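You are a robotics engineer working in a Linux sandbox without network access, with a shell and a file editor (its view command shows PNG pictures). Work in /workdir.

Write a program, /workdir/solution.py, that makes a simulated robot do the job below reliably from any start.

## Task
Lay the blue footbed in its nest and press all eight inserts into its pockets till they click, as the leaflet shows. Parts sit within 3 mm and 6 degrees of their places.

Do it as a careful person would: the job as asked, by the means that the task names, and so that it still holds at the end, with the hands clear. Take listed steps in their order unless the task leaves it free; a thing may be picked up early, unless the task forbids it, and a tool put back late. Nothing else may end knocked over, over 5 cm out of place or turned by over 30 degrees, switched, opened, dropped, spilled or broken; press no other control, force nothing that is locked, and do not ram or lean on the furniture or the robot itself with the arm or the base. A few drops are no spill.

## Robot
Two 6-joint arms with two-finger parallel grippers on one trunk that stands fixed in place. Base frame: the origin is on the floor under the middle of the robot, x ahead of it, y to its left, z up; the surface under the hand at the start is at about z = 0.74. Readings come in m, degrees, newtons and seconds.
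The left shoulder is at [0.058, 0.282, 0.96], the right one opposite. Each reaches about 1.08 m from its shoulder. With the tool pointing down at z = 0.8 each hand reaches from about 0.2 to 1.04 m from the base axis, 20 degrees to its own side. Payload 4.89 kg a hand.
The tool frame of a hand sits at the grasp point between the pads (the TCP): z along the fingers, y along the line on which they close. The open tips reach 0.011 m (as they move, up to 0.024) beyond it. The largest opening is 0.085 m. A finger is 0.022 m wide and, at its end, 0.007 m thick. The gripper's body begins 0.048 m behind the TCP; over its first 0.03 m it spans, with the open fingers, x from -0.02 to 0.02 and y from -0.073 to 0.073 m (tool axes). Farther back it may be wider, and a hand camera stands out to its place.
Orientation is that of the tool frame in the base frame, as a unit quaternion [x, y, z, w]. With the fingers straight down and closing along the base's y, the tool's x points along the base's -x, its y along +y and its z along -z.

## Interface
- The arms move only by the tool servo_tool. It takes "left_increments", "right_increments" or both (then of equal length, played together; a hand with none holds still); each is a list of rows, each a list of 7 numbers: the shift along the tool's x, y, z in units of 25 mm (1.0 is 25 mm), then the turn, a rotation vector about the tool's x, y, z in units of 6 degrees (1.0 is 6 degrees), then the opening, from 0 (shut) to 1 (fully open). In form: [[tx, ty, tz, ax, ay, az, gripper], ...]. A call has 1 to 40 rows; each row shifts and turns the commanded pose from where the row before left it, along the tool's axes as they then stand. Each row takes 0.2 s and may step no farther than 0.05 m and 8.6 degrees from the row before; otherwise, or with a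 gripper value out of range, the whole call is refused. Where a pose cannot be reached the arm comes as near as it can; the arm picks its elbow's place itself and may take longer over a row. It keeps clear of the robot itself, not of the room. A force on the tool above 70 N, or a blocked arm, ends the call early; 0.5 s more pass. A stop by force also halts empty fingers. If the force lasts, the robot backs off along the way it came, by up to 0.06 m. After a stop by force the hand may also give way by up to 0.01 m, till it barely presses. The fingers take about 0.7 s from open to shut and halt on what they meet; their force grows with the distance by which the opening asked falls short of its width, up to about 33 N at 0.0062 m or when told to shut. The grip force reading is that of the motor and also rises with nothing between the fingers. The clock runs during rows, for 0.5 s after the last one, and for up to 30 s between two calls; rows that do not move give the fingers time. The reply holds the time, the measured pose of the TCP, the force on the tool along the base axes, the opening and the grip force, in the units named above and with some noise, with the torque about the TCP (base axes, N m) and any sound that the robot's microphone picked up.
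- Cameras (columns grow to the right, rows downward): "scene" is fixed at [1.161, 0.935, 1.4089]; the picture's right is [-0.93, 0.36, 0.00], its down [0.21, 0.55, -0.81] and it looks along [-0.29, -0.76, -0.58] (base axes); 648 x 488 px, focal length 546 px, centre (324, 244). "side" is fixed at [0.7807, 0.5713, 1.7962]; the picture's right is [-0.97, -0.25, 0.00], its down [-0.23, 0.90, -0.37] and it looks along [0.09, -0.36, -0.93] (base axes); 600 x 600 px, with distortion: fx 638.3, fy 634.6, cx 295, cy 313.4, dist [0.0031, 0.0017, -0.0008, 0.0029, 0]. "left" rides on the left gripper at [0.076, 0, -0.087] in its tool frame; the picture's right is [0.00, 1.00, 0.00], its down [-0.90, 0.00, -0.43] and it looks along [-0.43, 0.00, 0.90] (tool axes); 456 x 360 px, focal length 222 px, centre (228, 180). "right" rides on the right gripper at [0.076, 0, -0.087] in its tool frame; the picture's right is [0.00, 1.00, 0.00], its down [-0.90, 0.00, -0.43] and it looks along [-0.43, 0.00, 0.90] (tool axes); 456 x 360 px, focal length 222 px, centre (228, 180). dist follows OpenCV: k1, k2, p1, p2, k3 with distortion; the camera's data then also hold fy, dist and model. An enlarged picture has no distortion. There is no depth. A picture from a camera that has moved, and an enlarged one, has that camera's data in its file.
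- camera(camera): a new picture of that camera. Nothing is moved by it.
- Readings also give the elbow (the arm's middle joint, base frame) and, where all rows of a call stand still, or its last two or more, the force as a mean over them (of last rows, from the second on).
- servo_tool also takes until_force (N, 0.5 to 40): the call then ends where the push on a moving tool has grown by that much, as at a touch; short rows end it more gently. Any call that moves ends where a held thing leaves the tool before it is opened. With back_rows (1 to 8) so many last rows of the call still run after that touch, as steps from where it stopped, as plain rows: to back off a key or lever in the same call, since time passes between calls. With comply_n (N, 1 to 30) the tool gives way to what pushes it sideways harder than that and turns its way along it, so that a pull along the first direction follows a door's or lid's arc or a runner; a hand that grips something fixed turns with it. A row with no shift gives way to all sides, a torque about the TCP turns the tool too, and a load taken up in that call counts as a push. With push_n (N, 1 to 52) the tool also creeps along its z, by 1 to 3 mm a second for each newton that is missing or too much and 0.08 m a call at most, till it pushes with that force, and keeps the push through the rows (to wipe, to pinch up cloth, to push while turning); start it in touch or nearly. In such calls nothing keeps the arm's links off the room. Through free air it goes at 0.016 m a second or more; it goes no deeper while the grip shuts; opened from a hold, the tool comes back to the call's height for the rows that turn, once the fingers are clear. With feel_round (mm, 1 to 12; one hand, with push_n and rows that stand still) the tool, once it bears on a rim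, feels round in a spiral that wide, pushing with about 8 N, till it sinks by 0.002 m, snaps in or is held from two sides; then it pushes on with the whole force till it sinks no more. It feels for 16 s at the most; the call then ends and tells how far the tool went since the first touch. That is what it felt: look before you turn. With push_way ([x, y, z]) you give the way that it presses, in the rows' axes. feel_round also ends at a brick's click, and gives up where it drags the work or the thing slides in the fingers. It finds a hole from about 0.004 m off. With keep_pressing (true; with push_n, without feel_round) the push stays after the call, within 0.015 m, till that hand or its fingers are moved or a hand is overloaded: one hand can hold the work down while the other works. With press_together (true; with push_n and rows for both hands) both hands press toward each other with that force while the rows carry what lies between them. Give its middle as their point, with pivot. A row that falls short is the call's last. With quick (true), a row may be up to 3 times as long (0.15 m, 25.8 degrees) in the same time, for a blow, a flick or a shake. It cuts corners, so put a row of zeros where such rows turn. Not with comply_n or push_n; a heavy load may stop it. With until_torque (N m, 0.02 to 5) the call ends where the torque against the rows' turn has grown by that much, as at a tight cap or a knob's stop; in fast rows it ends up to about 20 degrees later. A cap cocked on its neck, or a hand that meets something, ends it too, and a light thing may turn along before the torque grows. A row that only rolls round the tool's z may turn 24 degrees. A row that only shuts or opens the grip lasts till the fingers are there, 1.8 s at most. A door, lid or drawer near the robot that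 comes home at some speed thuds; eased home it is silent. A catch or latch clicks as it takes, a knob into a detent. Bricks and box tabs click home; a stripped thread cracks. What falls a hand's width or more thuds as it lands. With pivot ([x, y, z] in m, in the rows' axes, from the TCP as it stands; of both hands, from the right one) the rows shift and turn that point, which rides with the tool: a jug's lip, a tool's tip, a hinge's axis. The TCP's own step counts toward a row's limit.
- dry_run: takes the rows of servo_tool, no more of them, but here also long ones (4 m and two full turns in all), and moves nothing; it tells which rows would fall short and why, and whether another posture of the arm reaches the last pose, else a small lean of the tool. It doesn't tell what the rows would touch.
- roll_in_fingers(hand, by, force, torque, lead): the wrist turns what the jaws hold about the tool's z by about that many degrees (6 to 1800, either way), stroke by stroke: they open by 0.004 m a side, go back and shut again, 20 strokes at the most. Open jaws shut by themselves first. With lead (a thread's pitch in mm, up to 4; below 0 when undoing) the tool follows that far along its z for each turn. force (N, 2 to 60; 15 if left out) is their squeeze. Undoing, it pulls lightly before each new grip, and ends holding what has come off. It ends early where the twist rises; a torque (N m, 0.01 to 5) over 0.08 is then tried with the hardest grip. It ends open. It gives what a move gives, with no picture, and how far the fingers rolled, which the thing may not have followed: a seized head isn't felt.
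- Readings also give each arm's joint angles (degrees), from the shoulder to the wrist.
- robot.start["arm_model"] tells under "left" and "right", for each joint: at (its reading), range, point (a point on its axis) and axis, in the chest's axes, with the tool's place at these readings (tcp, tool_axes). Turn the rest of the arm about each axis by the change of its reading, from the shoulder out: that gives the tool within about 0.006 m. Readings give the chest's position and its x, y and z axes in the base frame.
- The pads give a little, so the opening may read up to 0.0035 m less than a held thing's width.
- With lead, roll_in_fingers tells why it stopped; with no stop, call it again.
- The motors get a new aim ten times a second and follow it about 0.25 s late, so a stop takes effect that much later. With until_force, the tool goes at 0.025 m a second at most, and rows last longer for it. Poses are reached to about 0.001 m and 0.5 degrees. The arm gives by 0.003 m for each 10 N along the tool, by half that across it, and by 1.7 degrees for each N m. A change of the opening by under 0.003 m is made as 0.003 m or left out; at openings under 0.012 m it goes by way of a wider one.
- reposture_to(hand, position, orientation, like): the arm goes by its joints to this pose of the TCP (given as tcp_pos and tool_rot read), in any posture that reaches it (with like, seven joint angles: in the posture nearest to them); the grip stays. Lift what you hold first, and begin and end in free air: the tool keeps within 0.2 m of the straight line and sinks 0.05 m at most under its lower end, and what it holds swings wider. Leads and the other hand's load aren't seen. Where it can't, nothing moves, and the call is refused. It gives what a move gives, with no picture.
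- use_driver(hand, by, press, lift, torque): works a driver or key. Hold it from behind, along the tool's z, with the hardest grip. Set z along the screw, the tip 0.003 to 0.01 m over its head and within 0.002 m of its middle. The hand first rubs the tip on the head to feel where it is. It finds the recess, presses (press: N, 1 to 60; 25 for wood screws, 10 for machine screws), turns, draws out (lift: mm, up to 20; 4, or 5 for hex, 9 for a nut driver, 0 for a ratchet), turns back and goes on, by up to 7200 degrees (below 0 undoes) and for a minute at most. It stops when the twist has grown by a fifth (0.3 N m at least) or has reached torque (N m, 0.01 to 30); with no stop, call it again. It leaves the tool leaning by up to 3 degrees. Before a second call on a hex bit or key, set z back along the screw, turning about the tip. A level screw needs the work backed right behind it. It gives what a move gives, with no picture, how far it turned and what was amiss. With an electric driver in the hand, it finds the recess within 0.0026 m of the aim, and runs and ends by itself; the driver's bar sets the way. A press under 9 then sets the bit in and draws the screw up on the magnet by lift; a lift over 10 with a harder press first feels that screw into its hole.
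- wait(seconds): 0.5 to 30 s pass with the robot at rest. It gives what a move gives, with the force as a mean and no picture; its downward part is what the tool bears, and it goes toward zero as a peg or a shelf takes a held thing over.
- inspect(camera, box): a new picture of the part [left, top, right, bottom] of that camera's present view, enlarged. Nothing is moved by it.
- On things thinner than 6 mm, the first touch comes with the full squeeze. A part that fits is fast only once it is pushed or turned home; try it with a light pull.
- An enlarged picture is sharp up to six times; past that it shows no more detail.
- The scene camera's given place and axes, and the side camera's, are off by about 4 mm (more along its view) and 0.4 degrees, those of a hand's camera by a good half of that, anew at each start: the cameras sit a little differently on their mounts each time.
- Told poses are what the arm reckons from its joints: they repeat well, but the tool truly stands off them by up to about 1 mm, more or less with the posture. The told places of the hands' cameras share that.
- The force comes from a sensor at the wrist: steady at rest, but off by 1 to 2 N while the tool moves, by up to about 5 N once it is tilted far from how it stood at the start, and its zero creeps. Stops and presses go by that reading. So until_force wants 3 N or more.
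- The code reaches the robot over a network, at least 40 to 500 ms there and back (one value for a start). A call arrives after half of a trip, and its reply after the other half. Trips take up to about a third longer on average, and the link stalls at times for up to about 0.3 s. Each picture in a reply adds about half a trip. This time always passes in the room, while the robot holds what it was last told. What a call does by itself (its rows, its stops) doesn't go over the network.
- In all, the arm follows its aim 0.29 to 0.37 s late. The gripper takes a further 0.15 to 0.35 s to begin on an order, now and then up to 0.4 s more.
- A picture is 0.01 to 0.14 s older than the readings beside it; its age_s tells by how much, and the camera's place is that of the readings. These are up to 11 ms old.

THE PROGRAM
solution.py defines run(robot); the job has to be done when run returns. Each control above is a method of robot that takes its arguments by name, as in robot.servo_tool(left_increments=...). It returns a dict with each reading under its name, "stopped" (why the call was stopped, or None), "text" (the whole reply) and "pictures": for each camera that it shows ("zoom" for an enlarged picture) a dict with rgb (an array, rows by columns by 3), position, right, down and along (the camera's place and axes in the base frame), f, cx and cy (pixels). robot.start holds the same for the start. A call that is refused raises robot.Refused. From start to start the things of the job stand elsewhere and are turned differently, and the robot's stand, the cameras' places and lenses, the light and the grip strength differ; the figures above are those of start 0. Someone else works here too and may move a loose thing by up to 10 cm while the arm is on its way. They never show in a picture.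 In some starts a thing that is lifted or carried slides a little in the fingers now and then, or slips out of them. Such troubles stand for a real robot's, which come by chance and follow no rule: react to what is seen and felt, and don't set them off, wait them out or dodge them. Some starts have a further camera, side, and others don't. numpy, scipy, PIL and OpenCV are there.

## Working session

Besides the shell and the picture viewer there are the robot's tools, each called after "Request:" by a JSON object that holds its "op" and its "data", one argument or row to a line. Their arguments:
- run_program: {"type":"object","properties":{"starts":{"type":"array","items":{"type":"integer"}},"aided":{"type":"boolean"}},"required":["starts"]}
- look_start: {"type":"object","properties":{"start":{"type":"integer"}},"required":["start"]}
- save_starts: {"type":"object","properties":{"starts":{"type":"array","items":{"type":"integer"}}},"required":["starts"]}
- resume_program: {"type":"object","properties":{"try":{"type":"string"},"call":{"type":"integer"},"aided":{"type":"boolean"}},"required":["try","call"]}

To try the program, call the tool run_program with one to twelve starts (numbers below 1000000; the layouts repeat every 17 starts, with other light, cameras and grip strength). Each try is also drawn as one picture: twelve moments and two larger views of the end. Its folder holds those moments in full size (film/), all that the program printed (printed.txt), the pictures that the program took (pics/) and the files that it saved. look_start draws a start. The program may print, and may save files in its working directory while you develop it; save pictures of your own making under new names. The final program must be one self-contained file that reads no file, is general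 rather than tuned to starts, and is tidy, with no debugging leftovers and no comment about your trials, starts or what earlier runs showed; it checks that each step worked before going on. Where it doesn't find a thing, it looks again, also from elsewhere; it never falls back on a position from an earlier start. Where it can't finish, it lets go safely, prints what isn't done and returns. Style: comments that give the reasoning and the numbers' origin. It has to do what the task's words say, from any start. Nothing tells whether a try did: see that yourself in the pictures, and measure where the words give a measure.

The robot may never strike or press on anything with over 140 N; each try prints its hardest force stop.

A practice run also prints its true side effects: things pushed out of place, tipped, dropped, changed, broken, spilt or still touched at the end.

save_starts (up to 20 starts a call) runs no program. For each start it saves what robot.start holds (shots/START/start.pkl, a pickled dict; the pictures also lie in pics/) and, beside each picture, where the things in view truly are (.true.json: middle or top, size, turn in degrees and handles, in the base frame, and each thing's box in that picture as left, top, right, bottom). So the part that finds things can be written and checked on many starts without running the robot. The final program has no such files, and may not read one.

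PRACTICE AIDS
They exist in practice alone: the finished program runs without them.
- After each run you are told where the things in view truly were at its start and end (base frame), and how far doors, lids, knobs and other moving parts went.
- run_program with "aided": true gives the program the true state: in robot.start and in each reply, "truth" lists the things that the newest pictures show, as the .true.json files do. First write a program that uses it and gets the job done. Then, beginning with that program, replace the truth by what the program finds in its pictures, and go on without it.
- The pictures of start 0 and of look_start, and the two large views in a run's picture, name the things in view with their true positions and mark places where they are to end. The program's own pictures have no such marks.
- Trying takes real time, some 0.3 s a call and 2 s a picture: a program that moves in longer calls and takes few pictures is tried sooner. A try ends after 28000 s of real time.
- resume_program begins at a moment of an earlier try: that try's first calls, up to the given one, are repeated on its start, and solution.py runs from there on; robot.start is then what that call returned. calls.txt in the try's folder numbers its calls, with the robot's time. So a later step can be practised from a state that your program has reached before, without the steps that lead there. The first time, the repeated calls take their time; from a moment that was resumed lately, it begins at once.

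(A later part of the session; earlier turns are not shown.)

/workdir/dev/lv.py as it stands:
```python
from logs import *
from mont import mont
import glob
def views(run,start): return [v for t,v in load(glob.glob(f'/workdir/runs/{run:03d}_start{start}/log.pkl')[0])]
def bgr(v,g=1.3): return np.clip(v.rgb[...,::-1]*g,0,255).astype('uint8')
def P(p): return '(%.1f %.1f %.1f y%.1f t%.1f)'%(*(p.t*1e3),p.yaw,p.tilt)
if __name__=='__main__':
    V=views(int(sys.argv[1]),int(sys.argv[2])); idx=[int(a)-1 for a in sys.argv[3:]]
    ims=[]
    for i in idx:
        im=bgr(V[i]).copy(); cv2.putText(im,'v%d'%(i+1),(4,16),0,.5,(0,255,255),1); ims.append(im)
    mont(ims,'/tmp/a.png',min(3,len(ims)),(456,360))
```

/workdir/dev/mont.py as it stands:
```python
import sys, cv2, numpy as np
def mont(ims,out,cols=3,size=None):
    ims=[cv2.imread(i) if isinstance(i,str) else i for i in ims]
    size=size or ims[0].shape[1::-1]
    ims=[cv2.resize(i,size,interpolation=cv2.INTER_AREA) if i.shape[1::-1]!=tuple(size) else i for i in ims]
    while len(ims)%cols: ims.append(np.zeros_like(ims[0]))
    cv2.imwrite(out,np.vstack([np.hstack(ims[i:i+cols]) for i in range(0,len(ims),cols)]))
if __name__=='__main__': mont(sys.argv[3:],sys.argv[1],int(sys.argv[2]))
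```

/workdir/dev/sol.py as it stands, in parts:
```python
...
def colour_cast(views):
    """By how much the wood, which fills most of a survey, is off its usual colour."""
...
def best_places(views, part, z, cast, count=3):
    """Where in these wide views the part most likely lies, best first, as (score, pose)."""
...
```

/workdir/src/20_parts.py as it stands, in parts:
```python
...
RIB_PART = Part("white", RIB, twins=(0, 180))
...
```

```bash
cd /workdir; g(){ echo; echo $1 $2; grep -B$3 -A$4 -m1 "$2" runs/024_start$1/trace.txt | grep -vE "levelled|exact blue|astray" | cut -c1-175; }; g 125 "isn't down" 22 14; g 130 "finger met" 6 14; g 121 "can't be found" 32 8; g 130 "slipped out" 10 8
```

```text
125 isn't down
[262 v81] DROPPED yellow ball cushion [0.864, -0.042, 0.751] tilt 17
[262 v81] !! SETBACK the move was cut short (test drop)
[262 v81] == lay the footbed in its nest t 613.8
[267 v83]  in nest True d(-0.31 -0.32 0.29 | 0.0 -0.0 0.4) 0.82
[267 v83] == press in the yellow ball cushion t 622.4
[274 v87]  exact yellow (864.6 -41.2 755.2 y-54.2 t16.9) YELLOW_PART  0.85
[274 v87]  not level
[278 v88]   feel 4 False d(0.82 0.37 0.35 | 0.1 0.1 -0.1) F[0.0, -0.4, 0.0] op 56.4 gf 0.0
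[279 v88]   jaws 40.8 F[-0.2, -0.4, -0.3] op 44.8 gf 14.7 d(-0.18 0.27 0.15 | 0.1 0.1 -0.1)
[280 v88]  took d(0.06 0.36 -0.00 | -0.0 0.1 -0.2) 0.79 F[0.3, 0.0, 0.0] op 44.8 gf 14.4
[282 v89]  in hand d(-1.34 0.10 2.89 | -0.1 -1.1 0.1) [0.59 0.6  0.72 0.72 0.71 0.71 0.67 0.67 0.73 0.73 0.45 0.76 0.75 0.41
 0.8  0.8  0.45 0.84 0.84 0.43] F[0.6, -0.3, 0.5] op 44.8 gf 14.5
[282 v89]  bed d(1.10 0.25 0.00 | -0.0 -0.0 -0.2) 0.77
[284 v89]   feel 3.0 True d(-0.07 0.15 1.67 | -0.1 -0.2 0.2) F[1.8, 0.7, 0.5] op 46.1 gf 15.4
[284 v89]   lowered short 1.68 pre [ 0.23  0.25 -0.13] goal (863.8 166.8 766.2 y-79.9 t0.0)
[285 v89]   jaws 50.8 F[1.7, 0.8, 0.2] op 51.2 gf 0.0 d(-0.07 0.15 -0.04 | -0.1 -0.2 0.2)
[287 v90]  bed d(-0.22 0.12 0.00 | -0.0 -0.0 0.0) 0.85
[287 v90]  pocket True d(-2.01 -0.36 4.12 | -1.1 7.2 0.4)
[290 v90]    text: heard: snap
[290 v90]   feel 18 True d(0.39 0.04 15.30 | -0.2 -0.1 0.3) F[0.4, 0.3, -0.2] op 0.0 gf 18.7
[291 v90] !! SETBACK it isn't down in its pocket
[291 v90] == lay the footbed in its nest t 672.1
[296 v92]  in nest True d(-0.85 -0.28 0.33 | 0.0 -0.0 0.3) 0.80
[296 v92] == press in the yellow ball cushion t 679.7
[301 v95]  exact yellow (862.5 166.5 765.1 y-79.6 t0.6) YELLOW_PART top 0.98
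[301 v95]  pocket True d(-1.00 0.30 0.00 | 0.0 -0.0 -0.0)
[304 v95]   feel 18 True d(-0.13 0.41 12.20 | 0.1 -0.1 0.0) F[-0.3, 0.8, 3.4] op 0.0 gf 13.3
[305 v95]   feel 32 False d(0.07 0.31 12.00 | 0.0 -0.1 0.0) F[-5.5, 2.5, 22.4] op 0.0 gf 13.1
[306 v95] == press in the green ball cushion t 710.0
[311 v98]  exact green (785.5 -165.1 756.3 y138.1 t16.8) GREEN_PART  0.85
[311 v98]  not level

130 finger met
[122 v41]  exact red (943.9 163.9 765.5 y0.1 t4.5) PLUG_PART top 0.72
[127 v44]  exact red (893.4 119.0 750.9 y0.0 t0.2) PLUG_ON_TOP  0.93
[127 v44]  top [-0. -0. -1.] [ 0. -0. -1.]
[127 v44]  plan 480 ('cost 21.7 w 15.8 bite 4.5', 'take', '(895.0 125.0 771.7 y-105.0 t32.0)', 'goal', '(820.0 160.0 758.5 y0.0 t64.0)')
[131 v45]   feel 4 True d(0.07 -0.84 3.85 | -0.0 0.1 -0.3) F[0.0, -0.7, 2.0] op 26.5 gf 0.2
[131 v45] !! SETBACK a finger met something on the way down
[131 v45] == lay the footbed in its nest t 332.3
[136 v47]  in nest True d(-0.78 0.42 0.15 | 0.0 -0.0 0.3) 0.89
[136 v47] == press in the heel plug t 342.7
[141 v50]  exact red (893.7 119.3 751.2 y0.0 t0.4) PLUG_ON_TOP  0.91
[141 v50]  top [-0. -0. -1.] [ 0. -0. -1.]
[141 v50]  plan 480 None
[141 v50]  plan 60 ('cost 5.1 w 15.8 bite 4.5', 'take', '(894.3 120.0 771.3 y-135.0 t8.0)', 'goal', '(820.0 160.0 751.2 y-0.0 t0.0)')
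[145 v51]   feel 4 False d(0.32 -0.69 0.44 | -0.0 -0.1 -0.2) F[-0.1, 0.3, 1.1] op 26.5 gf 0.2
[146 v51]   jaws 10.8 F[0.2, 0.4, 1.2] op 17.5 gf 18.5 d(0.32 -0.69 0.54 | -0.1 -0.1 0.2)
[147 v51]  took d(0.01 0.72 -0.00 | -0.0 -0.0 -0.0) 0.82 F[-0.5, 0.4, 0.7] op 17.5 gf 17.8
[150 v51]   feel 3.0 False d(0.11 -0.87 0.90 | -0.0 -0.0 0.0) F[-0.2, 0.0, 2.5] op 17.5 gf 17.9

121 can't be found
[425 v166]  took d(0.26 -0.10 0.00 | 0.0 0.0 0.1) 0.93 F[-1.0, -1.9, -1.0] op 11.6 gf 12.4
[427 v167]  in hand d(0.09 0.69 -0.00 | -0.0 -0.5 0.8) [0.57 0.58 0.55 0.56 0.75 0.81 0.59 0.57 0.47 0.61 0.61 0.51 0.85 0.85
 0.72] F[-1.6, -0.8, -0.8] op 11.6 gf 12.8
[427 v167]  bed d(-0.35 -0.27 -0.00 | 0.0 0.0 0.1) 0.82
[429 v167]   feel 3.0 False d(0.05 -0.29 1.65 | -0.0 -0.0 0.1) F[-0.9, -0.4, 1.9] op 12.0 gf 13.4
[429 v167]   lowered short 1.65 pre [ 0.05 -0.49  0.15] goal (925.0 202.1 766.4 y166.7 t0.0)
[430 v167]   jaws 16.9 F[-1.7, -1.8, 0.0] op 17.2 gf 0.0 d(0.05 0.51 0.65 | -0.0 -0.0 0.1)
[432 v168]  bed d(0.41 0.28 0.00 | -0.0 -0.0 -0.1) 0.91
[432 v168]  pocket True d(-0.41 0.18 1.45 | -0.2 -0.3 0.7)
[435 v168]    text: heard: snap
[435 v168]   feel 18 True d(0.18 -0.47 12.10 | 0.0 0.1 -0.2) F[-2.6, -0.1, 0.6] op 0.0 gf 18.8
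[436 v168] == press in the second arch rib t 1399.4
[443 v172]  exact white (737.5 221.2 752.9 y78.1 t4.2) RIB_ON_SIDE  0.53
[448 v175]  exact white (755.4 193.1 750.3 y-13.5 t9.1) RIB_ON_SIDE  0.45
[457 v180]  exact white (994.8 260.2 753.9 y0.0 t0.0) RIB_PART  0.00
[462 v183]  exact white (1159.8 323.7 753.9 y0.0 t0.0) RIB_PART  0.00
[475 v190]  exact white (925.2 202.6 763.9 y167.3 t0.1) RIB_PART top 0.98
[475 v190]  pocket True d(-0.19 0.20 0.00 | 0.1 0.0 0.7)
[480 v193]  exact white (867.2 287.2 755.1 y166.9 t18.9) RIB_PART  0.45
[487 v197]  exact white (929.3 221.1 757.3 y166.7 t5.5) RIB_PART top 0.88
[487 v197]  pocket False d(3.92 18.74 -6.51 | -5.1 2.0 0.1)
[492 v200]  exact white (774.2 191.1 755.2 y166.5 t0.7) RIB_PART  0.41
[499 v204]  exact white (806.1 302.0 750.3 y166.5 t8.4) RIB_PART  0.48
[512 v211]  exact white (803.7 181.3 753.1 y166.5 t11.2) RIB_ON_SIDE  0.42
[517 v214]  exact white (837.8 175.6 753.9 y0.0 t0.0) RIB_PART  0.00
[524 v218]  exact white (782.6 308.1 749.9 y166.5 t8.6) RIB_PART  0.51
[529 v221]  exact white (755.2 292.1 754.0 y74.9 t4.2) RIB_ON_SIDE  0.48
[531 v222] !! SETBACK it can't be found
[531 v222] == lay the footbed in its nest t 1574.5
[536 v224]  in nest True d(-1.75 -0.88 0.16 | 0.0 -0.0 -0.0) 0.89
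[536 v224] == press in the second arch rib t 1583.7
[541 v227]  exact white (925.0 202.5 764.4 y167.2 t0.1) RIB_PART top 0.97
[541 v227]  pocket True d(-0.02 0.05 0.51 | -0.1 -0.0 0.7)

130 slipped out
[436 v145]  exact green (817.0 103.2 748.8 y129.0 t0.3) GREEN_PART  0.93
[440 v146]   feel 4 False d(0.23 0.01 0.94 | -0.1 0.3 0.3) F[0.0, 0.4, 1.4] op 64.0 gf 0.0
[441 v146]   jaws 48.8 F[0.2, 1.4, 1.3] op 52.9 gf 13.5 d(0.03 -0.59 1.64 | 0.0 -0.0 0.0)
[442 v146]  took d(-0.42 -0.01 0.03 | -0.0 0.0 -0.1) 0.93 F[0.1, 1.0, -0.1] op 52.9 gf 13.5
[444 v147]  in hand d(-0.74 -0.09 0.02 | 0.0 -0.5 -0.3) [0.7  0.71 0.87 0.87 0.9  0.9  0.87 0.87 0.73 0.72 0.73 0.86 0.86 0.85
 0.91 0.91 0.91 0.91 0.91 0.91] F[-0.1, 0.2, 0.6] op 52.9 gf 13.7
[444 v147]  bed d(-0.78 -0.61 0.00 | 0.0 0.0 -0.0) 0.78
[446 v147]    text: stopped in row 7 (left hand): the held thing left the tool; the commanded pose is now the measured one
[446 v147]   feel 3.0 True d(-0.17 -0.45 2.61 | -0.2 -0.1 0.2) F[-0.2, 1.3, 0.7] op 49.7 gf 0.2
[446 v147] !! SETBACK it slipped out of the fingers
[446 v147] == lay the footbed in its nest t 1115.3
[451 v149]  in nest True d(-1.76 0.29 0.13 | 0.0 -0.0 0.3) 0.90
[451 v149] == press in the green ball cushion t 1125.2
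[456 v152]  exact green (829.4 248.1 765.5 y139.1 t0.2) GREEN_PART top 0.97
[456 v152]  pocket True d(-0.14 0.40 0.00 | 0.0 0.0 0.4)
```

```bash
cd /workdir; sed -n '/first arch rib/,/yellow/p' runs/024_start121/trace.txt | grep -E "exact white|DROP|SETB|top \[" | cut -c1-140 | (head -12; echo ...; tail -14); cd dev; python3 lv.py 24 121 169 170 176 177 178 205 206 207 208
```

```text
[351 v139]  exact white (664.8 123.1 748.7 y21.7 t2.5) RIB_PART  0.93
[359 v140] DROPPED arch rib [0.887, 0.191, 0.765] tilt 0
[359 v140] !! SETBACK the move was cut short (test drop)
[369 v145]  exact white (924.7 203.1 756.7 y166.5 t11.4) RIB_PART top 0.77
[374 v148]  exact white (866.7 288.5 754.0 y166.6 t11.0) RIB_ON_SIDE  0.48
[381 v152]  exact white (611.9 37.5 754.0 y103.8 t13.6) RIB_PART  0.95
[389 v153] DROPPED arch rib [0.887, 0.191, 0.765] tilt 0
[389 v153] !! SETBACK the move was cut short (test drop)
[401 v159]  exact white (804.3 132.8 750.2 y142.9 t0.4) RIB_ON_SIDE  0.91
[401 v159]  top [-0. -1. -0.] [0.6 0.8 0. ]
[409 v160] DROPPED arch rib [0.817, 0.151, 0.744] tilt 0
[409 v160] !! SETBACK the move was cut short (test drop)
...
```

View /tmp/a.png

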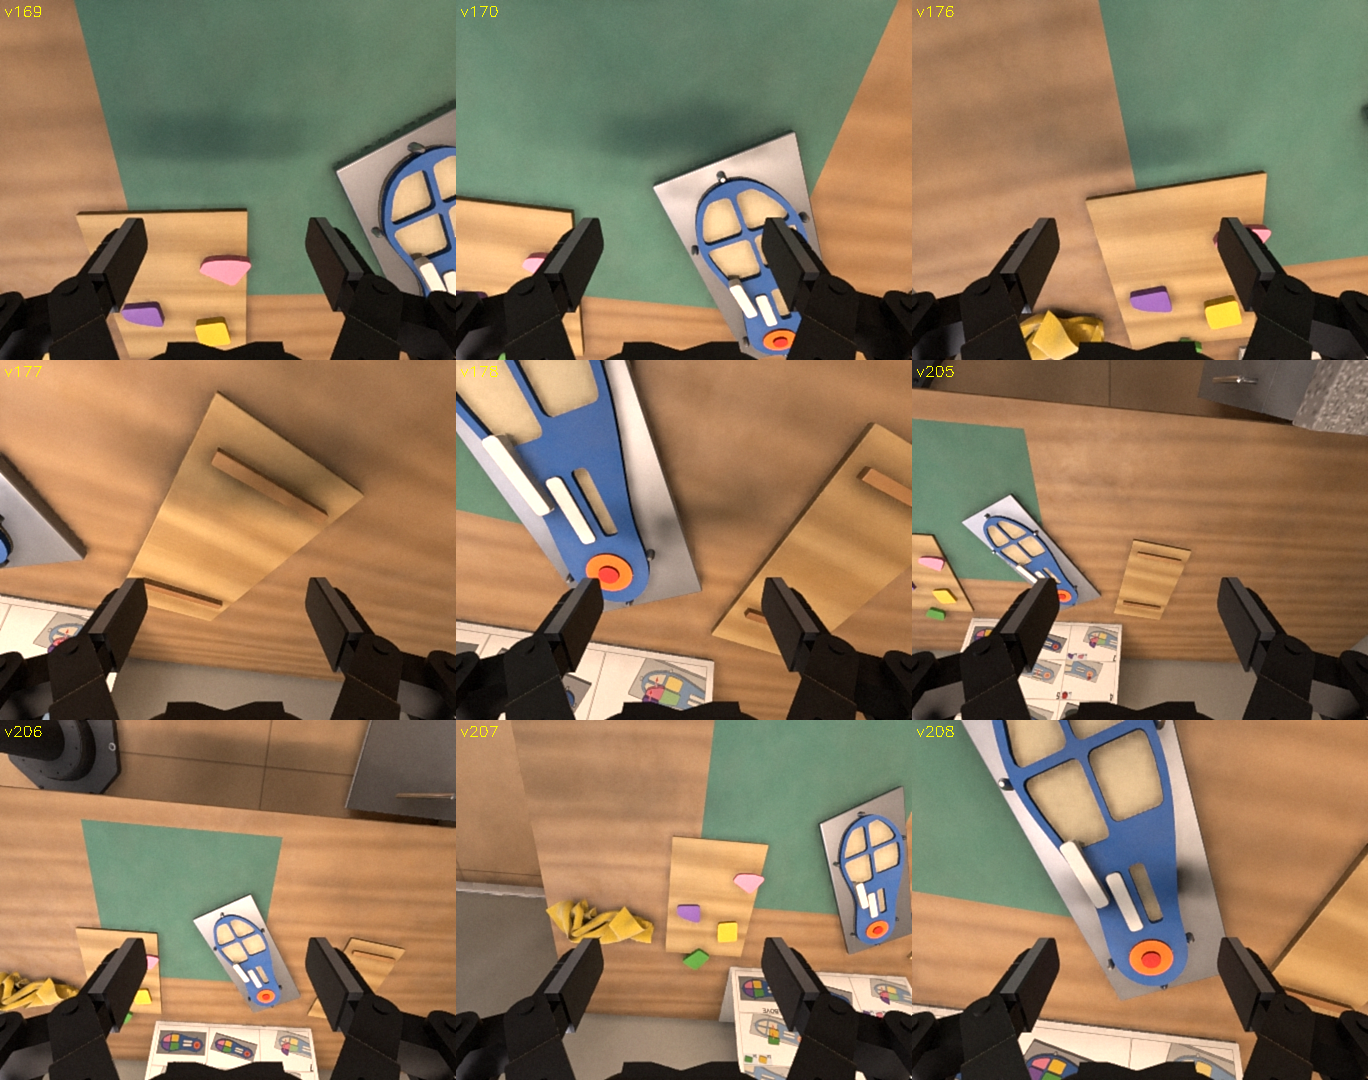

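```bash
cd /workdir/dev; cat > t10.py <<'E'
from lv import *
V=views(24,121); cast=colour_cast(V[2:5])
for vi in (143,178,206,207,208):
  for z in (.754,.762,.770):
    print(vi,z,' '.join('%.2f(%d %d)'%(sc,*(p.t[:2]*1e3)) for sc,p in best_places([V[vi-1]],RIB_PART,z,cast,6)))
E
python3 t10.py
```

```text
143 0.754 0.88(867 286) 0.84(895 192) 0.82(930 221) 0.80(926 201) 0.78(836 175) 0.75(960 146)
143 0.762 0.88(867 282) 0.81(890 193) 0.79(923 202) 0.77(928 220) 0.74(954 149) 0.74(839 177)
143 0.77 0.84(886 191) 0.82(867 279) 0.75(840 179) 0.75(920 203) 0.73(924 221) 0.68(949 152)
178 0.754 1.10(926 195) 0.94(893 279) 0.79(930 218) 0.71(883 181) 0.69(952 149) 0.68(1026 248)
178 0.762 1.31(926 199) 0.98(895 281) 0.87(930 221) 0.76(886 187) 0.72(926 206) 0.70(1019 251)
178 0.77 1.34(924 206) 0.97(897 281) 0.87(888 193) 0.82(928 226) 0.73(887 187) 0.72(1013 254)
206 0.754 0.98(899 183) 0.93(740 222) 0.79(839 181) 0.78(374 186) 0.76(839 174) 0.73(867 287)
206 0.762 0.98(892 188) 0.89(737 225) 0.81(379 190) 0.74(751 291) 0.72(834 178) 0.72(864 287)
206 0.77 1.00(886 192) 0.89(734 229) 0.80(383 194) 0.74(748 293) 0.72(773 310) 0.72(831 183)
207 0.754 1.24(933 208) 0.95(899 198) 0.88(738 220) 0.77(935 215) 0.71(781 304) 0.70(834 174)
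207 0.762 1.26(925 205) 0.95(894 195) 0.86(734 216) 0.79(923 197) 0.79(927 212) 0.76(777 299)
207 0.77 1.24(917 201) 0.95(887 190) 0.87(730 213) 0.80(915 194) 0.75(772 293) 0.72(922 208)
208 0.754 0.98(929 199) 0.95(867 286) 0.82(799 185) 0.82(837 175) 0.82(931 220) 0.74(895 278)
208 0.762 1.13(926 202) 0.98(868 284) 0.82(929 221) 0.81(803 188) 0.79(840 179) 0.76(888 190)
208 0.77 1.18(922 204) 0.95(868 282) 0.81(887 195) 0.79(807 192) 0.78(843 183) 0.78(926 223)
```

```bash
cd /workdir && wc -l src/*.py && cat dev/build.sh && cat src/00_head.py src/10_geometry.py src/20_parts.py
```

```text
   12 src/00_head.py
  138 src/10_geometry.py
  144 src/20_parts.py
  129 src/30_arm.py
  205 src/40_vision.py
  212 src/50_search.py
  199 src/60_plan.py
  173 src/70_hand.py
  529 src/80_job.py
 1741 total
#!/bin/sh
# usage: build.sh [dev tail ...]
cd /workdir; cat src/[0-9]*.py > dev/sol.py; cat dev/sol.py "$@" > solution.py; python3 -m py_compile solution.py
"""Lay the blue footbed in its nest and press the eight inserts into its pockets."""
import collections
import functools
import itertools
import typing

import cv2
import numpy as np
from scipy.linalg import block_diag
from scipy.optimize import least_squares
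from scipy.spatial import KDTree
from scipy.spatial.transform import Rotation

# ---------------------------------------------------------------------------------- geometry
MM = 0.001
UP = np.array([0.0, 0.0, 1.0])


def turn(vector):
    """Rotation matrix of a rotation vector in degrees."""
    return Rotation.from_rotvec(np.radians(vector)).as_matrix()


def turn_vector(matrix):
    """Rotation vector, in degrees, of a rotation matrix."""
    return np.degrees(Rotation.from_matrix(matrix).as_rotvec())


def heading(vector):
    return np.degrees(np.arctan2(vector[1], vector[0]))


def direction(degrees):
    return np.array([np.cos(np.radians(degrees)), np.sin(np.radians(degrees)), 0.0])


def wrap(degrees):
    return (degrees + 180) % 360 - 180


def lift(points, z=0.0):
    """Plane points as points in space."""
    return np.column_stack([points, np.full(len(points), z)])


class Pose:
    """A rigid placement; `@` chains it with another one or carries points along."""

    def __init__(self, t=(0, 0, 0), R=np.eye(3)):
        self.t, self.R = np.array(t, float), np.array(R, float)

    @classmethod
    def flat(cls, t, yaw):
        return cls(t, turn(yaw * UP))

    def __matmul__(self, other):
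        if isinstance(other, Pose):
            return Pose(self @ other.t, self.R @ other.R)
        return np.asarray(other) @ self.R.T + self.t

    def inverse(self):
        return Pose(-self.t @ self.R, self.R.T)

    def shifted(self, shift):
        return Pose(self.t + shift, self.R)

    def raised(self, height):
        return self.shifted(height * UP)

    def at_height(self, z):
        return self.raised(z - self.t[2])

    def offset_from(self, other):
        """Shift (m) and turn (degrees), in base axes, that lead from `other` to this pose."""
        return self.t - other.t, turn_vector(self.R @ other.R.T)

    def toward(self, other, share):
        shift, spin = other.offset_from(self)
        return Pose(self.t + share * shift, turn(share * spin) @ self.R)

    @property
    def yaw(self):
        return heading(self.R[:, 0])

    @property
    def tilt(self):
        """Degrees by which the z axis is off the vertical, whether it points up or down."""
        return np.degrees(np.arccos(min(1.0, abs(self.R[2, 2]))))


def resample(polygon, step):
    """Evenly spaced points round a closed polygon, counter-clockwise."""
    if cv2.contourArea(np.float32(polygon), True) < 0:
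        polygon = polygon[::-1]
    closed = np.vstack([polygon, polygon[:1]])
    way = np.r_[0, np.cumsum(np.linalg.norm(np.diff(closed, axis=0), axis=1))]
    at = np.linspace(0, way[-1], int(round(way[-1] / step)), endpoint=False)
    return np.column_stack([np.interp(at, way, closed[:, i]) for i in (0, 1)])


def outward(outline):
    """Outward normals of a counter-clockwise outline."""
    along = np.roll(outline, -1, 0) - np.roll(outline, 1, 0)
    along /= np.linalg.norm(along, axis=1, keepdims=True)
    return np.column_stack([along[:, 1], -along[:, 0]])


def traced(text, step=MM):
    """An outline from corner points written as "x,y x,y ..." in millimetres."""
    return resample(MM * np.array([pair.split(",") for pair in text.split()], float), step)


def circle(diameter):
    angles = np.linspace(0, 2 * np.pi, 96, endpoint=False)
    return diameter / 2 * np.column_stack([np.cos(angles), np.sin(angles)])


def rectangle(length, width, step=MM):
    return resample(np.array([[-1, -1], [1, -1], [1, 1], [-1, 1]]) * [length / 2, width / 2], step)


class Edges(typing.NamedTuple):
    """Points on the edges of flat faces, with the outward normals of their walls and their faces."""
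    points: np.ndarray
    normals: np.ndarray
    faces: np.ndarray
    wall: float     # its height, or 0 if there are only faces that look up

    @classmethod
    def of(cls, outline, holes=(), foot=None, wall=0.0, raised=()):
        """The top face lies at z = 0; `raised` are the outlines of further faces, with their heights."""
        loops = [(outline, 0.0, 1, 1)] + [(hole, 0.0, -1, 1) for hole in holes]
        loops += [(loop, z, 1, 1) for loop, z in raised] + ([(foot, -wall, 1, -1)] if wall else [])
        columns = zip(*[(lift(loop, z), lift(out * outward(loop)), lift(0 * loop, up))
                        for loop, z, out, up in loops])
        return cls(*map(np.vstack, columns), wall)

    def moved(self, pose):
        return Edges(pose @ self.points, self.normals @ pose.R.T, self.faces @ pose.R.T, self.wall)

    def squashed(self, middle, axis, scale):
        """The edges of a soft part that is pressed together along the axis."""
        shrink = (1 - scale) * np.outer((self.points - middle) @ axis, axis * [1, 1, 0])
        return self._replace(points=self.points - shrink)

    def clear_from(self, eye, width):
        """Which points lie on a face that shows, or else on a wall that looks wider than `width`."""
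        rays = eye - self.points
        face, wall = (rays * self.faces).sum(1), (rays * self.normals).sum(1)
        return (face > 0) | (self.wall * wall > -width * face) | (self.wall == 0)


# ------------------------------------------------------------------------------------- parts
# Outlines were traced in enlarged hand-camera pictures. A thing's frame has its origin in the
# middle of its top face, z up and x toward the toe.
SOLE = traced("""
    137.5,1.5 137.2,5.5 136.2,11.5 134.5,17.2 132.8,20.9 130.8,24.3 128.4,27.5 125.7,30.5
    121.0,34.3 116.0,37.6 110.7,40.3 103.3,43.5 97.7,45.5 90.0,47.9 86.1,48.8 76.3,50.6
    72.3,50.9 60.3,50.4 52.3,49.4 44.4,48.0 15.0,41.9 1.2,39.3 -8.8,38.1 -18.8,37.4 -28.8,37.6
    -38.8,38.7 -50.7,40.6 -72.4,44.6 -82.3,46.0 -88.3,46.4 -96.3,46.5 -102.3,45.6 -106.2,44.8
    -110.1,43.7 -115.6,41.3 -119.1,39.3 -122.3,37.0 -126.8,33.0 -130.7,28.4 -132.9,25.0
    -134.8,21.5 -136.8,15.8 -137.1,13.8 -137.5,9.7 -137.4,7.7 -137.0,5.7 -135.3,-0.1 -132.5,-5.4
    -128.9,-10.2 -124.6,-14.4 -119.8,-18.0 -114.5,-20.8 -108.9,-23.0 -101.2,-25.0 -93.3,-26.3
    -65.3,-28.4 -57.3,-29.3 -51.3,-30.2 -33.7,-34.0 3.2,-43.7 18.8,-47.2 26.7,-48.7 34.7,-49.8
    40.6,-50.4 48.6,-50.9 54.6,-50.9 60.6,-50.7 70.6,-49.8 74.6,-49.2 84.3,-46.8 90.0,-45.0
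    101.3,-40.8 104.8,-38.9 113.3,-33.5 119.8,-28.7 125.7,-23.4 129.6,-18.8 133.0,-13.8
    134.8,-10.2 136.7,-4.5 137.1,-2.5""", 2 * MM)
RIB = traced("""
    -27.9,2.4 -27.9,-2.4 -27.6,-3.7 -26.9,-4.9 -25.7,-5.7 -24.4,-5.95 24.4,-5.95 25.7,-5.7
    26.9,-4.9 27.6,-3.7 27.9,-2.4 27.9,2.4 27.6,3.7 26.9,4.9 25.7,5.7 24.4,5.95 -24.4,5.95
    -25.7,5.7 -26.9,4.9 -27.6,3.7""")
GREEN = traced("""
    26.0,18.6 24.9,19.9 24.2,20.3 23.4,20.7 22.6,20.9 21.8,20.9 18.5,20.8 16.1,20.6 5.6,19.2
    1.6,18.5 -21.4,13.1 -23.9,12.6 -24.6,12.4 -25.3,11.9 -25.9,11.4 -26.3,10.7 -26.6,9.9
    -26.8,8.3 -26.9,6.6 -26.9,-14.5 -26.7,-16.2 -26.4,-17.8 -26.1,-18.5 -25.6,-19.2 -25.0,-19.7
    -24.4,-20.2 -23.6,-20.5 -22.9,-20.7 -21.2,-20.9 21.9,-20.9 23.5,-20.5 24.2,-20.2 24.8,-19.7
    25.9,-18.5 26.2,-17.9 26.7,-16.3 26.9,-14.7 26.9,16.3 26.7,17.1""")
YELLOW = traced("""
    -21.5,18.4 -22.0,17.7 -22.4,17.0 -22.6,16.2 -22.9,14.7 -22.9,-11.9 -22.7,-13.5 -22.3,-15.1
    -22.0,-15.9 -21.5,-16.6 -20.9,-17.1 -18.6,-18.1 -17.0,-18.6 -11.4,-19.3 -5.8,-19.7 6.3,-20.1
    18.4,-19.2 20.0,-18.7 20.7,-18.3 21.9,-17.2 22.3,-16.5 22.5,-15.7 22.9,-13.3 22.9,14.1
    22.7,15.7 22.3,17.2 21.9,17.9 20.8,19.0 20.1,19.4 19.4,19.7 17.8,20.0 17.0,20.1 -17.0,20.1
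    -18.6,19.9 -19.4,19.8 -20.2,19.4 -20.9,19.0""")
PURPLE = traced("""
    -21.4,16.6 -21.8,15.9 -22.0,15.1 -22.2,13.5 -22.2,-12.9 -22.0,-14.5 -21.8,-15.3 -21.4,-16.0
    -20.3,-17.2 -19.6,-17.7 -18.8,-18.0 -18.0,-18.2 -16.4,-18.4 16.5,-18.4 18.1,-18.3 19.7,-17.8
    20.4,-17.4 21.4,-16.2 22.0,-14.7 22.3,-13.1 22.3,-3.2 21.9,-1.7 21.3,-0.2 20.9,0.5 20.4,1.1
    14.2,6.6 12.8,7.4 7.0,10.6 -12.2,17.7 -13.8,18.0 -17.9,18.4 -18.7,18.4 -19.5,18.2 -20.2,17.7""")
PINK = traced("""
    -21.7,-16.5 -20.7,-17.8 -20.2,-18.4 -19.6,-18.8 -18.8,-19.1 -18.0,-19.2 -16.4,-19.0
    -14.1,-18.4 -4.2,-14.6 0.9,-12.1 4.3,-10.0 13.7,-3.6 19.1,1.2 20.7,3.0 21.1,3.7 22.2,5.9
    22.4,6.7 22.4,7.5 21.9,14.8 21.6,16.4 21.2,17.1 20.8,17.7 20.1,18.2 19.4,18.6 18.6,18.8
    17.0,19.1 -16.2,19.2 -17.9,19.0 -18.7,18.9 -20.2,18.2 -20.8,17.7 -21.8,16.4 -22.1,15.7
    -22.3,14.9 -22.4,13.3 -22.4,-13.4 -22.2,-15.0""")


class Part:
    """A prism as it lies: its upper face's outline, its thickness, and how far its foot is drawn in.

    `twins` are the turns about z, in degrees, that leave it the same; None if it is round.
    """

    def __init__(self, colour, outline, thick=9 * MM, holes=(), twins=(0,), taper=0.0):
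        self.colour, self.outline, self.thick = colour, outline, thick
        self.holes, self.twins = holes, twins
        self.normals, self.tree = outward(outline), KDTree(outline)
        foot = outline - taper * self.normals
        self.edges, self.all_edges = Edges.of(outline, holes), Edges.of(outline, holes, foot, thick)
        self.radius = np.linalg.norm(outline, axis=1).max()
        self.corners = np.vstack([lift(outline[::2]), lift(foot[::2], -thick)])
        self.kind, self.top, self.shapes = self, UP, [self]

    def shape_of(self, kind, top):
        """Declares this to be another part that has toppled, so that its top faces `top`."""
        self.kind, self.top = kind, np.array(top, float)
        kind.shapes.append(self)
        return self

    def outside(self, points):
        """How far points of its own frame lie outside the outline, and that side's normals."""
        nearest = self.tree.query(points[..., :2])[1]
        normals = self.normals[nearest]
        return ((points[..., :2] - self.outline[nearest]) * normals).sum(-1), normals

    def covers(self, point):
        return self.outside(point)[0] < 3 * MM


class Slot:
    """An insert, the place of its middle in the footbed, and the height of its pocket's rim (mm)."""

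    def __init__(self, name, part, x, y, rim=0):
        self.name, self.part, self.rim = name, part, rim * MM
        self.place = Pose([x * MM, y * MM, part.thick - POCKET_DEPTH])
        self.pocket = part.outline + PLAY * part.normals + self.place.t[:2]


class Footbed(Part):
    def __init__(self):
        self.slots = [slot for slot in SLOTS if not slot.rim]
        super().__init__("blue", SOLE, holes=[slot.pocket for slot in self.slots])
        self.fill([])

    def fill(self, seated):
        """Seated inserts hide their pockets' rims, and show their own edges instead."""
        self.all_edges = Edges.of(
            SOLE, [slot.pocket for slot in self.slots if slot not in seated],
            raised=[(slot.part.outline + slot.place.t[:2], slot.place.t[2]) for slot in seated])


POCKET_DEPTH = 6 * MM   # the blue layer; it lies on a 3 mm base
SNAP = 1.2 * MM         # an insert that has dropped in stands so proud, until it is pressed
PLAY = 0.6 * MM         # between an insert and its pocket, on each side
RING_PART = Part("orange", circle(40.8 * MM), holes=[circle(19.2 * MM)], twins=None)
PLUG_PART = Part("red", circle(18 * MM), thick=12 * MM, twins=None, taper=1.1 * MM)
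RIB_PART = Part("white", RIB, twins=(0, 180))
YELLOW_PART, GREEN_PART = Part("yellow", YELLOW), Part("green", GREEN)
PINK_PART, PURPLE_PART = Part("pink", PINK), Part("purple", PURPLE)
# The two narrow inserts may topple.
RIB_ON_SIDE = Part("white", rectangle(55 * MM, 9 * MM), thick=11.9 * MM,
                   twins=(0, 180)).shape_of(RIB_PART, [0, 1, 0])
PLUG_ON_TOP = Part("red", circle(15.8 * MM), thick=12 * MM,
                   twins=None, taper=-1.1 * MM).shape_of(PLUG_PART, -UP)
PLUG_ON_SIDE = Part("red", rectangle(17.5 * MM, 12 * MM), thick=18 * MM).shape_of(PLUG_PART, [0, 1, 0])
PLUG_ON_SIDE.edges = PLUG_ON_SIDE.all_edges = PLUG_PART.all_edges.moved(
    Pose([0, 6 * MM, -9 * MM], turn([-90, 0, 0])))
SLOTS = [  # in the order of the leaflet
    Slot("heel ring", RING_PART, -98.1, 10.3),
    Slot("heel plug", PLUG_PART, -98.1, 10.3, rim=3),   # its pocket is the hole in the ring
    Slot("first arch rib", RIB_PART, -36.1, 11.7),
    Slot("second arch rib", RIB_PART, -36.1, -7.4),
    Slot("yellow ball cushion", YELLOW_PART, 49.0, -24.2),
    Slot("green ball cushion", GREEN_PART, 44.9, 23.2),
    Slot("pink toe cushion", PINK_PART, 101.5, -20.5),
    Slot("purple toe cushion", PURPLE_PART, 101.4, 23.4),
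]
FOOTBED = Footbed()
BOARD = Part("not blue", rectangle(0.17, 0.25, 4 * MM), thick=8 * MM, twins=(0, 180))
# The board under the footbed lies at a slant to it; this covers it either way.
FOOTBED_BOARD = Part("not blue", rectangle(0.30, 0.20, 4 * MM), thick=16 * MM)

# The nest is a plate with a dark sole printed on it and six pins round that.
NEST_PLATE = Part("not blue", rectangle(0.306, 0.127, 2 * MM), thick=12 * MM)
NEST_MARK = Part("not blue", SOLE - 0.3 * MM * outward(SOLE))
MARK_PLACE = Pose([0, 0, 0.6 * MM])     # the print stands a little over what the fingers feel
BED_PLACE = Pose([0, 0, FOOTBED.thick])
PIN = Part("not blue", circle(8 * MM), thick=11 * MM)
PIN_PLACES = [Pose([x * MM, y * MM, PIN.thick])
              for x, y in ((-142, 9), (142, 2.5), (-95, -31), (-98, 51), (72, -55), (74, 55))]

# The leaflet is an A3 sheet that leans back by 28 degrees, on a stand. Its frame lies in the
# sheet, in the middle of the lower edge, with y up the sheet.
LEAFLET = Part("white", rectangle(0.42, 0.297, 4 * MM) + [0, 0.297 / 2], thick=0.1)
LEAFLET_LEAN = Pose(R=turn([90 - 28, 0, 0]))
```

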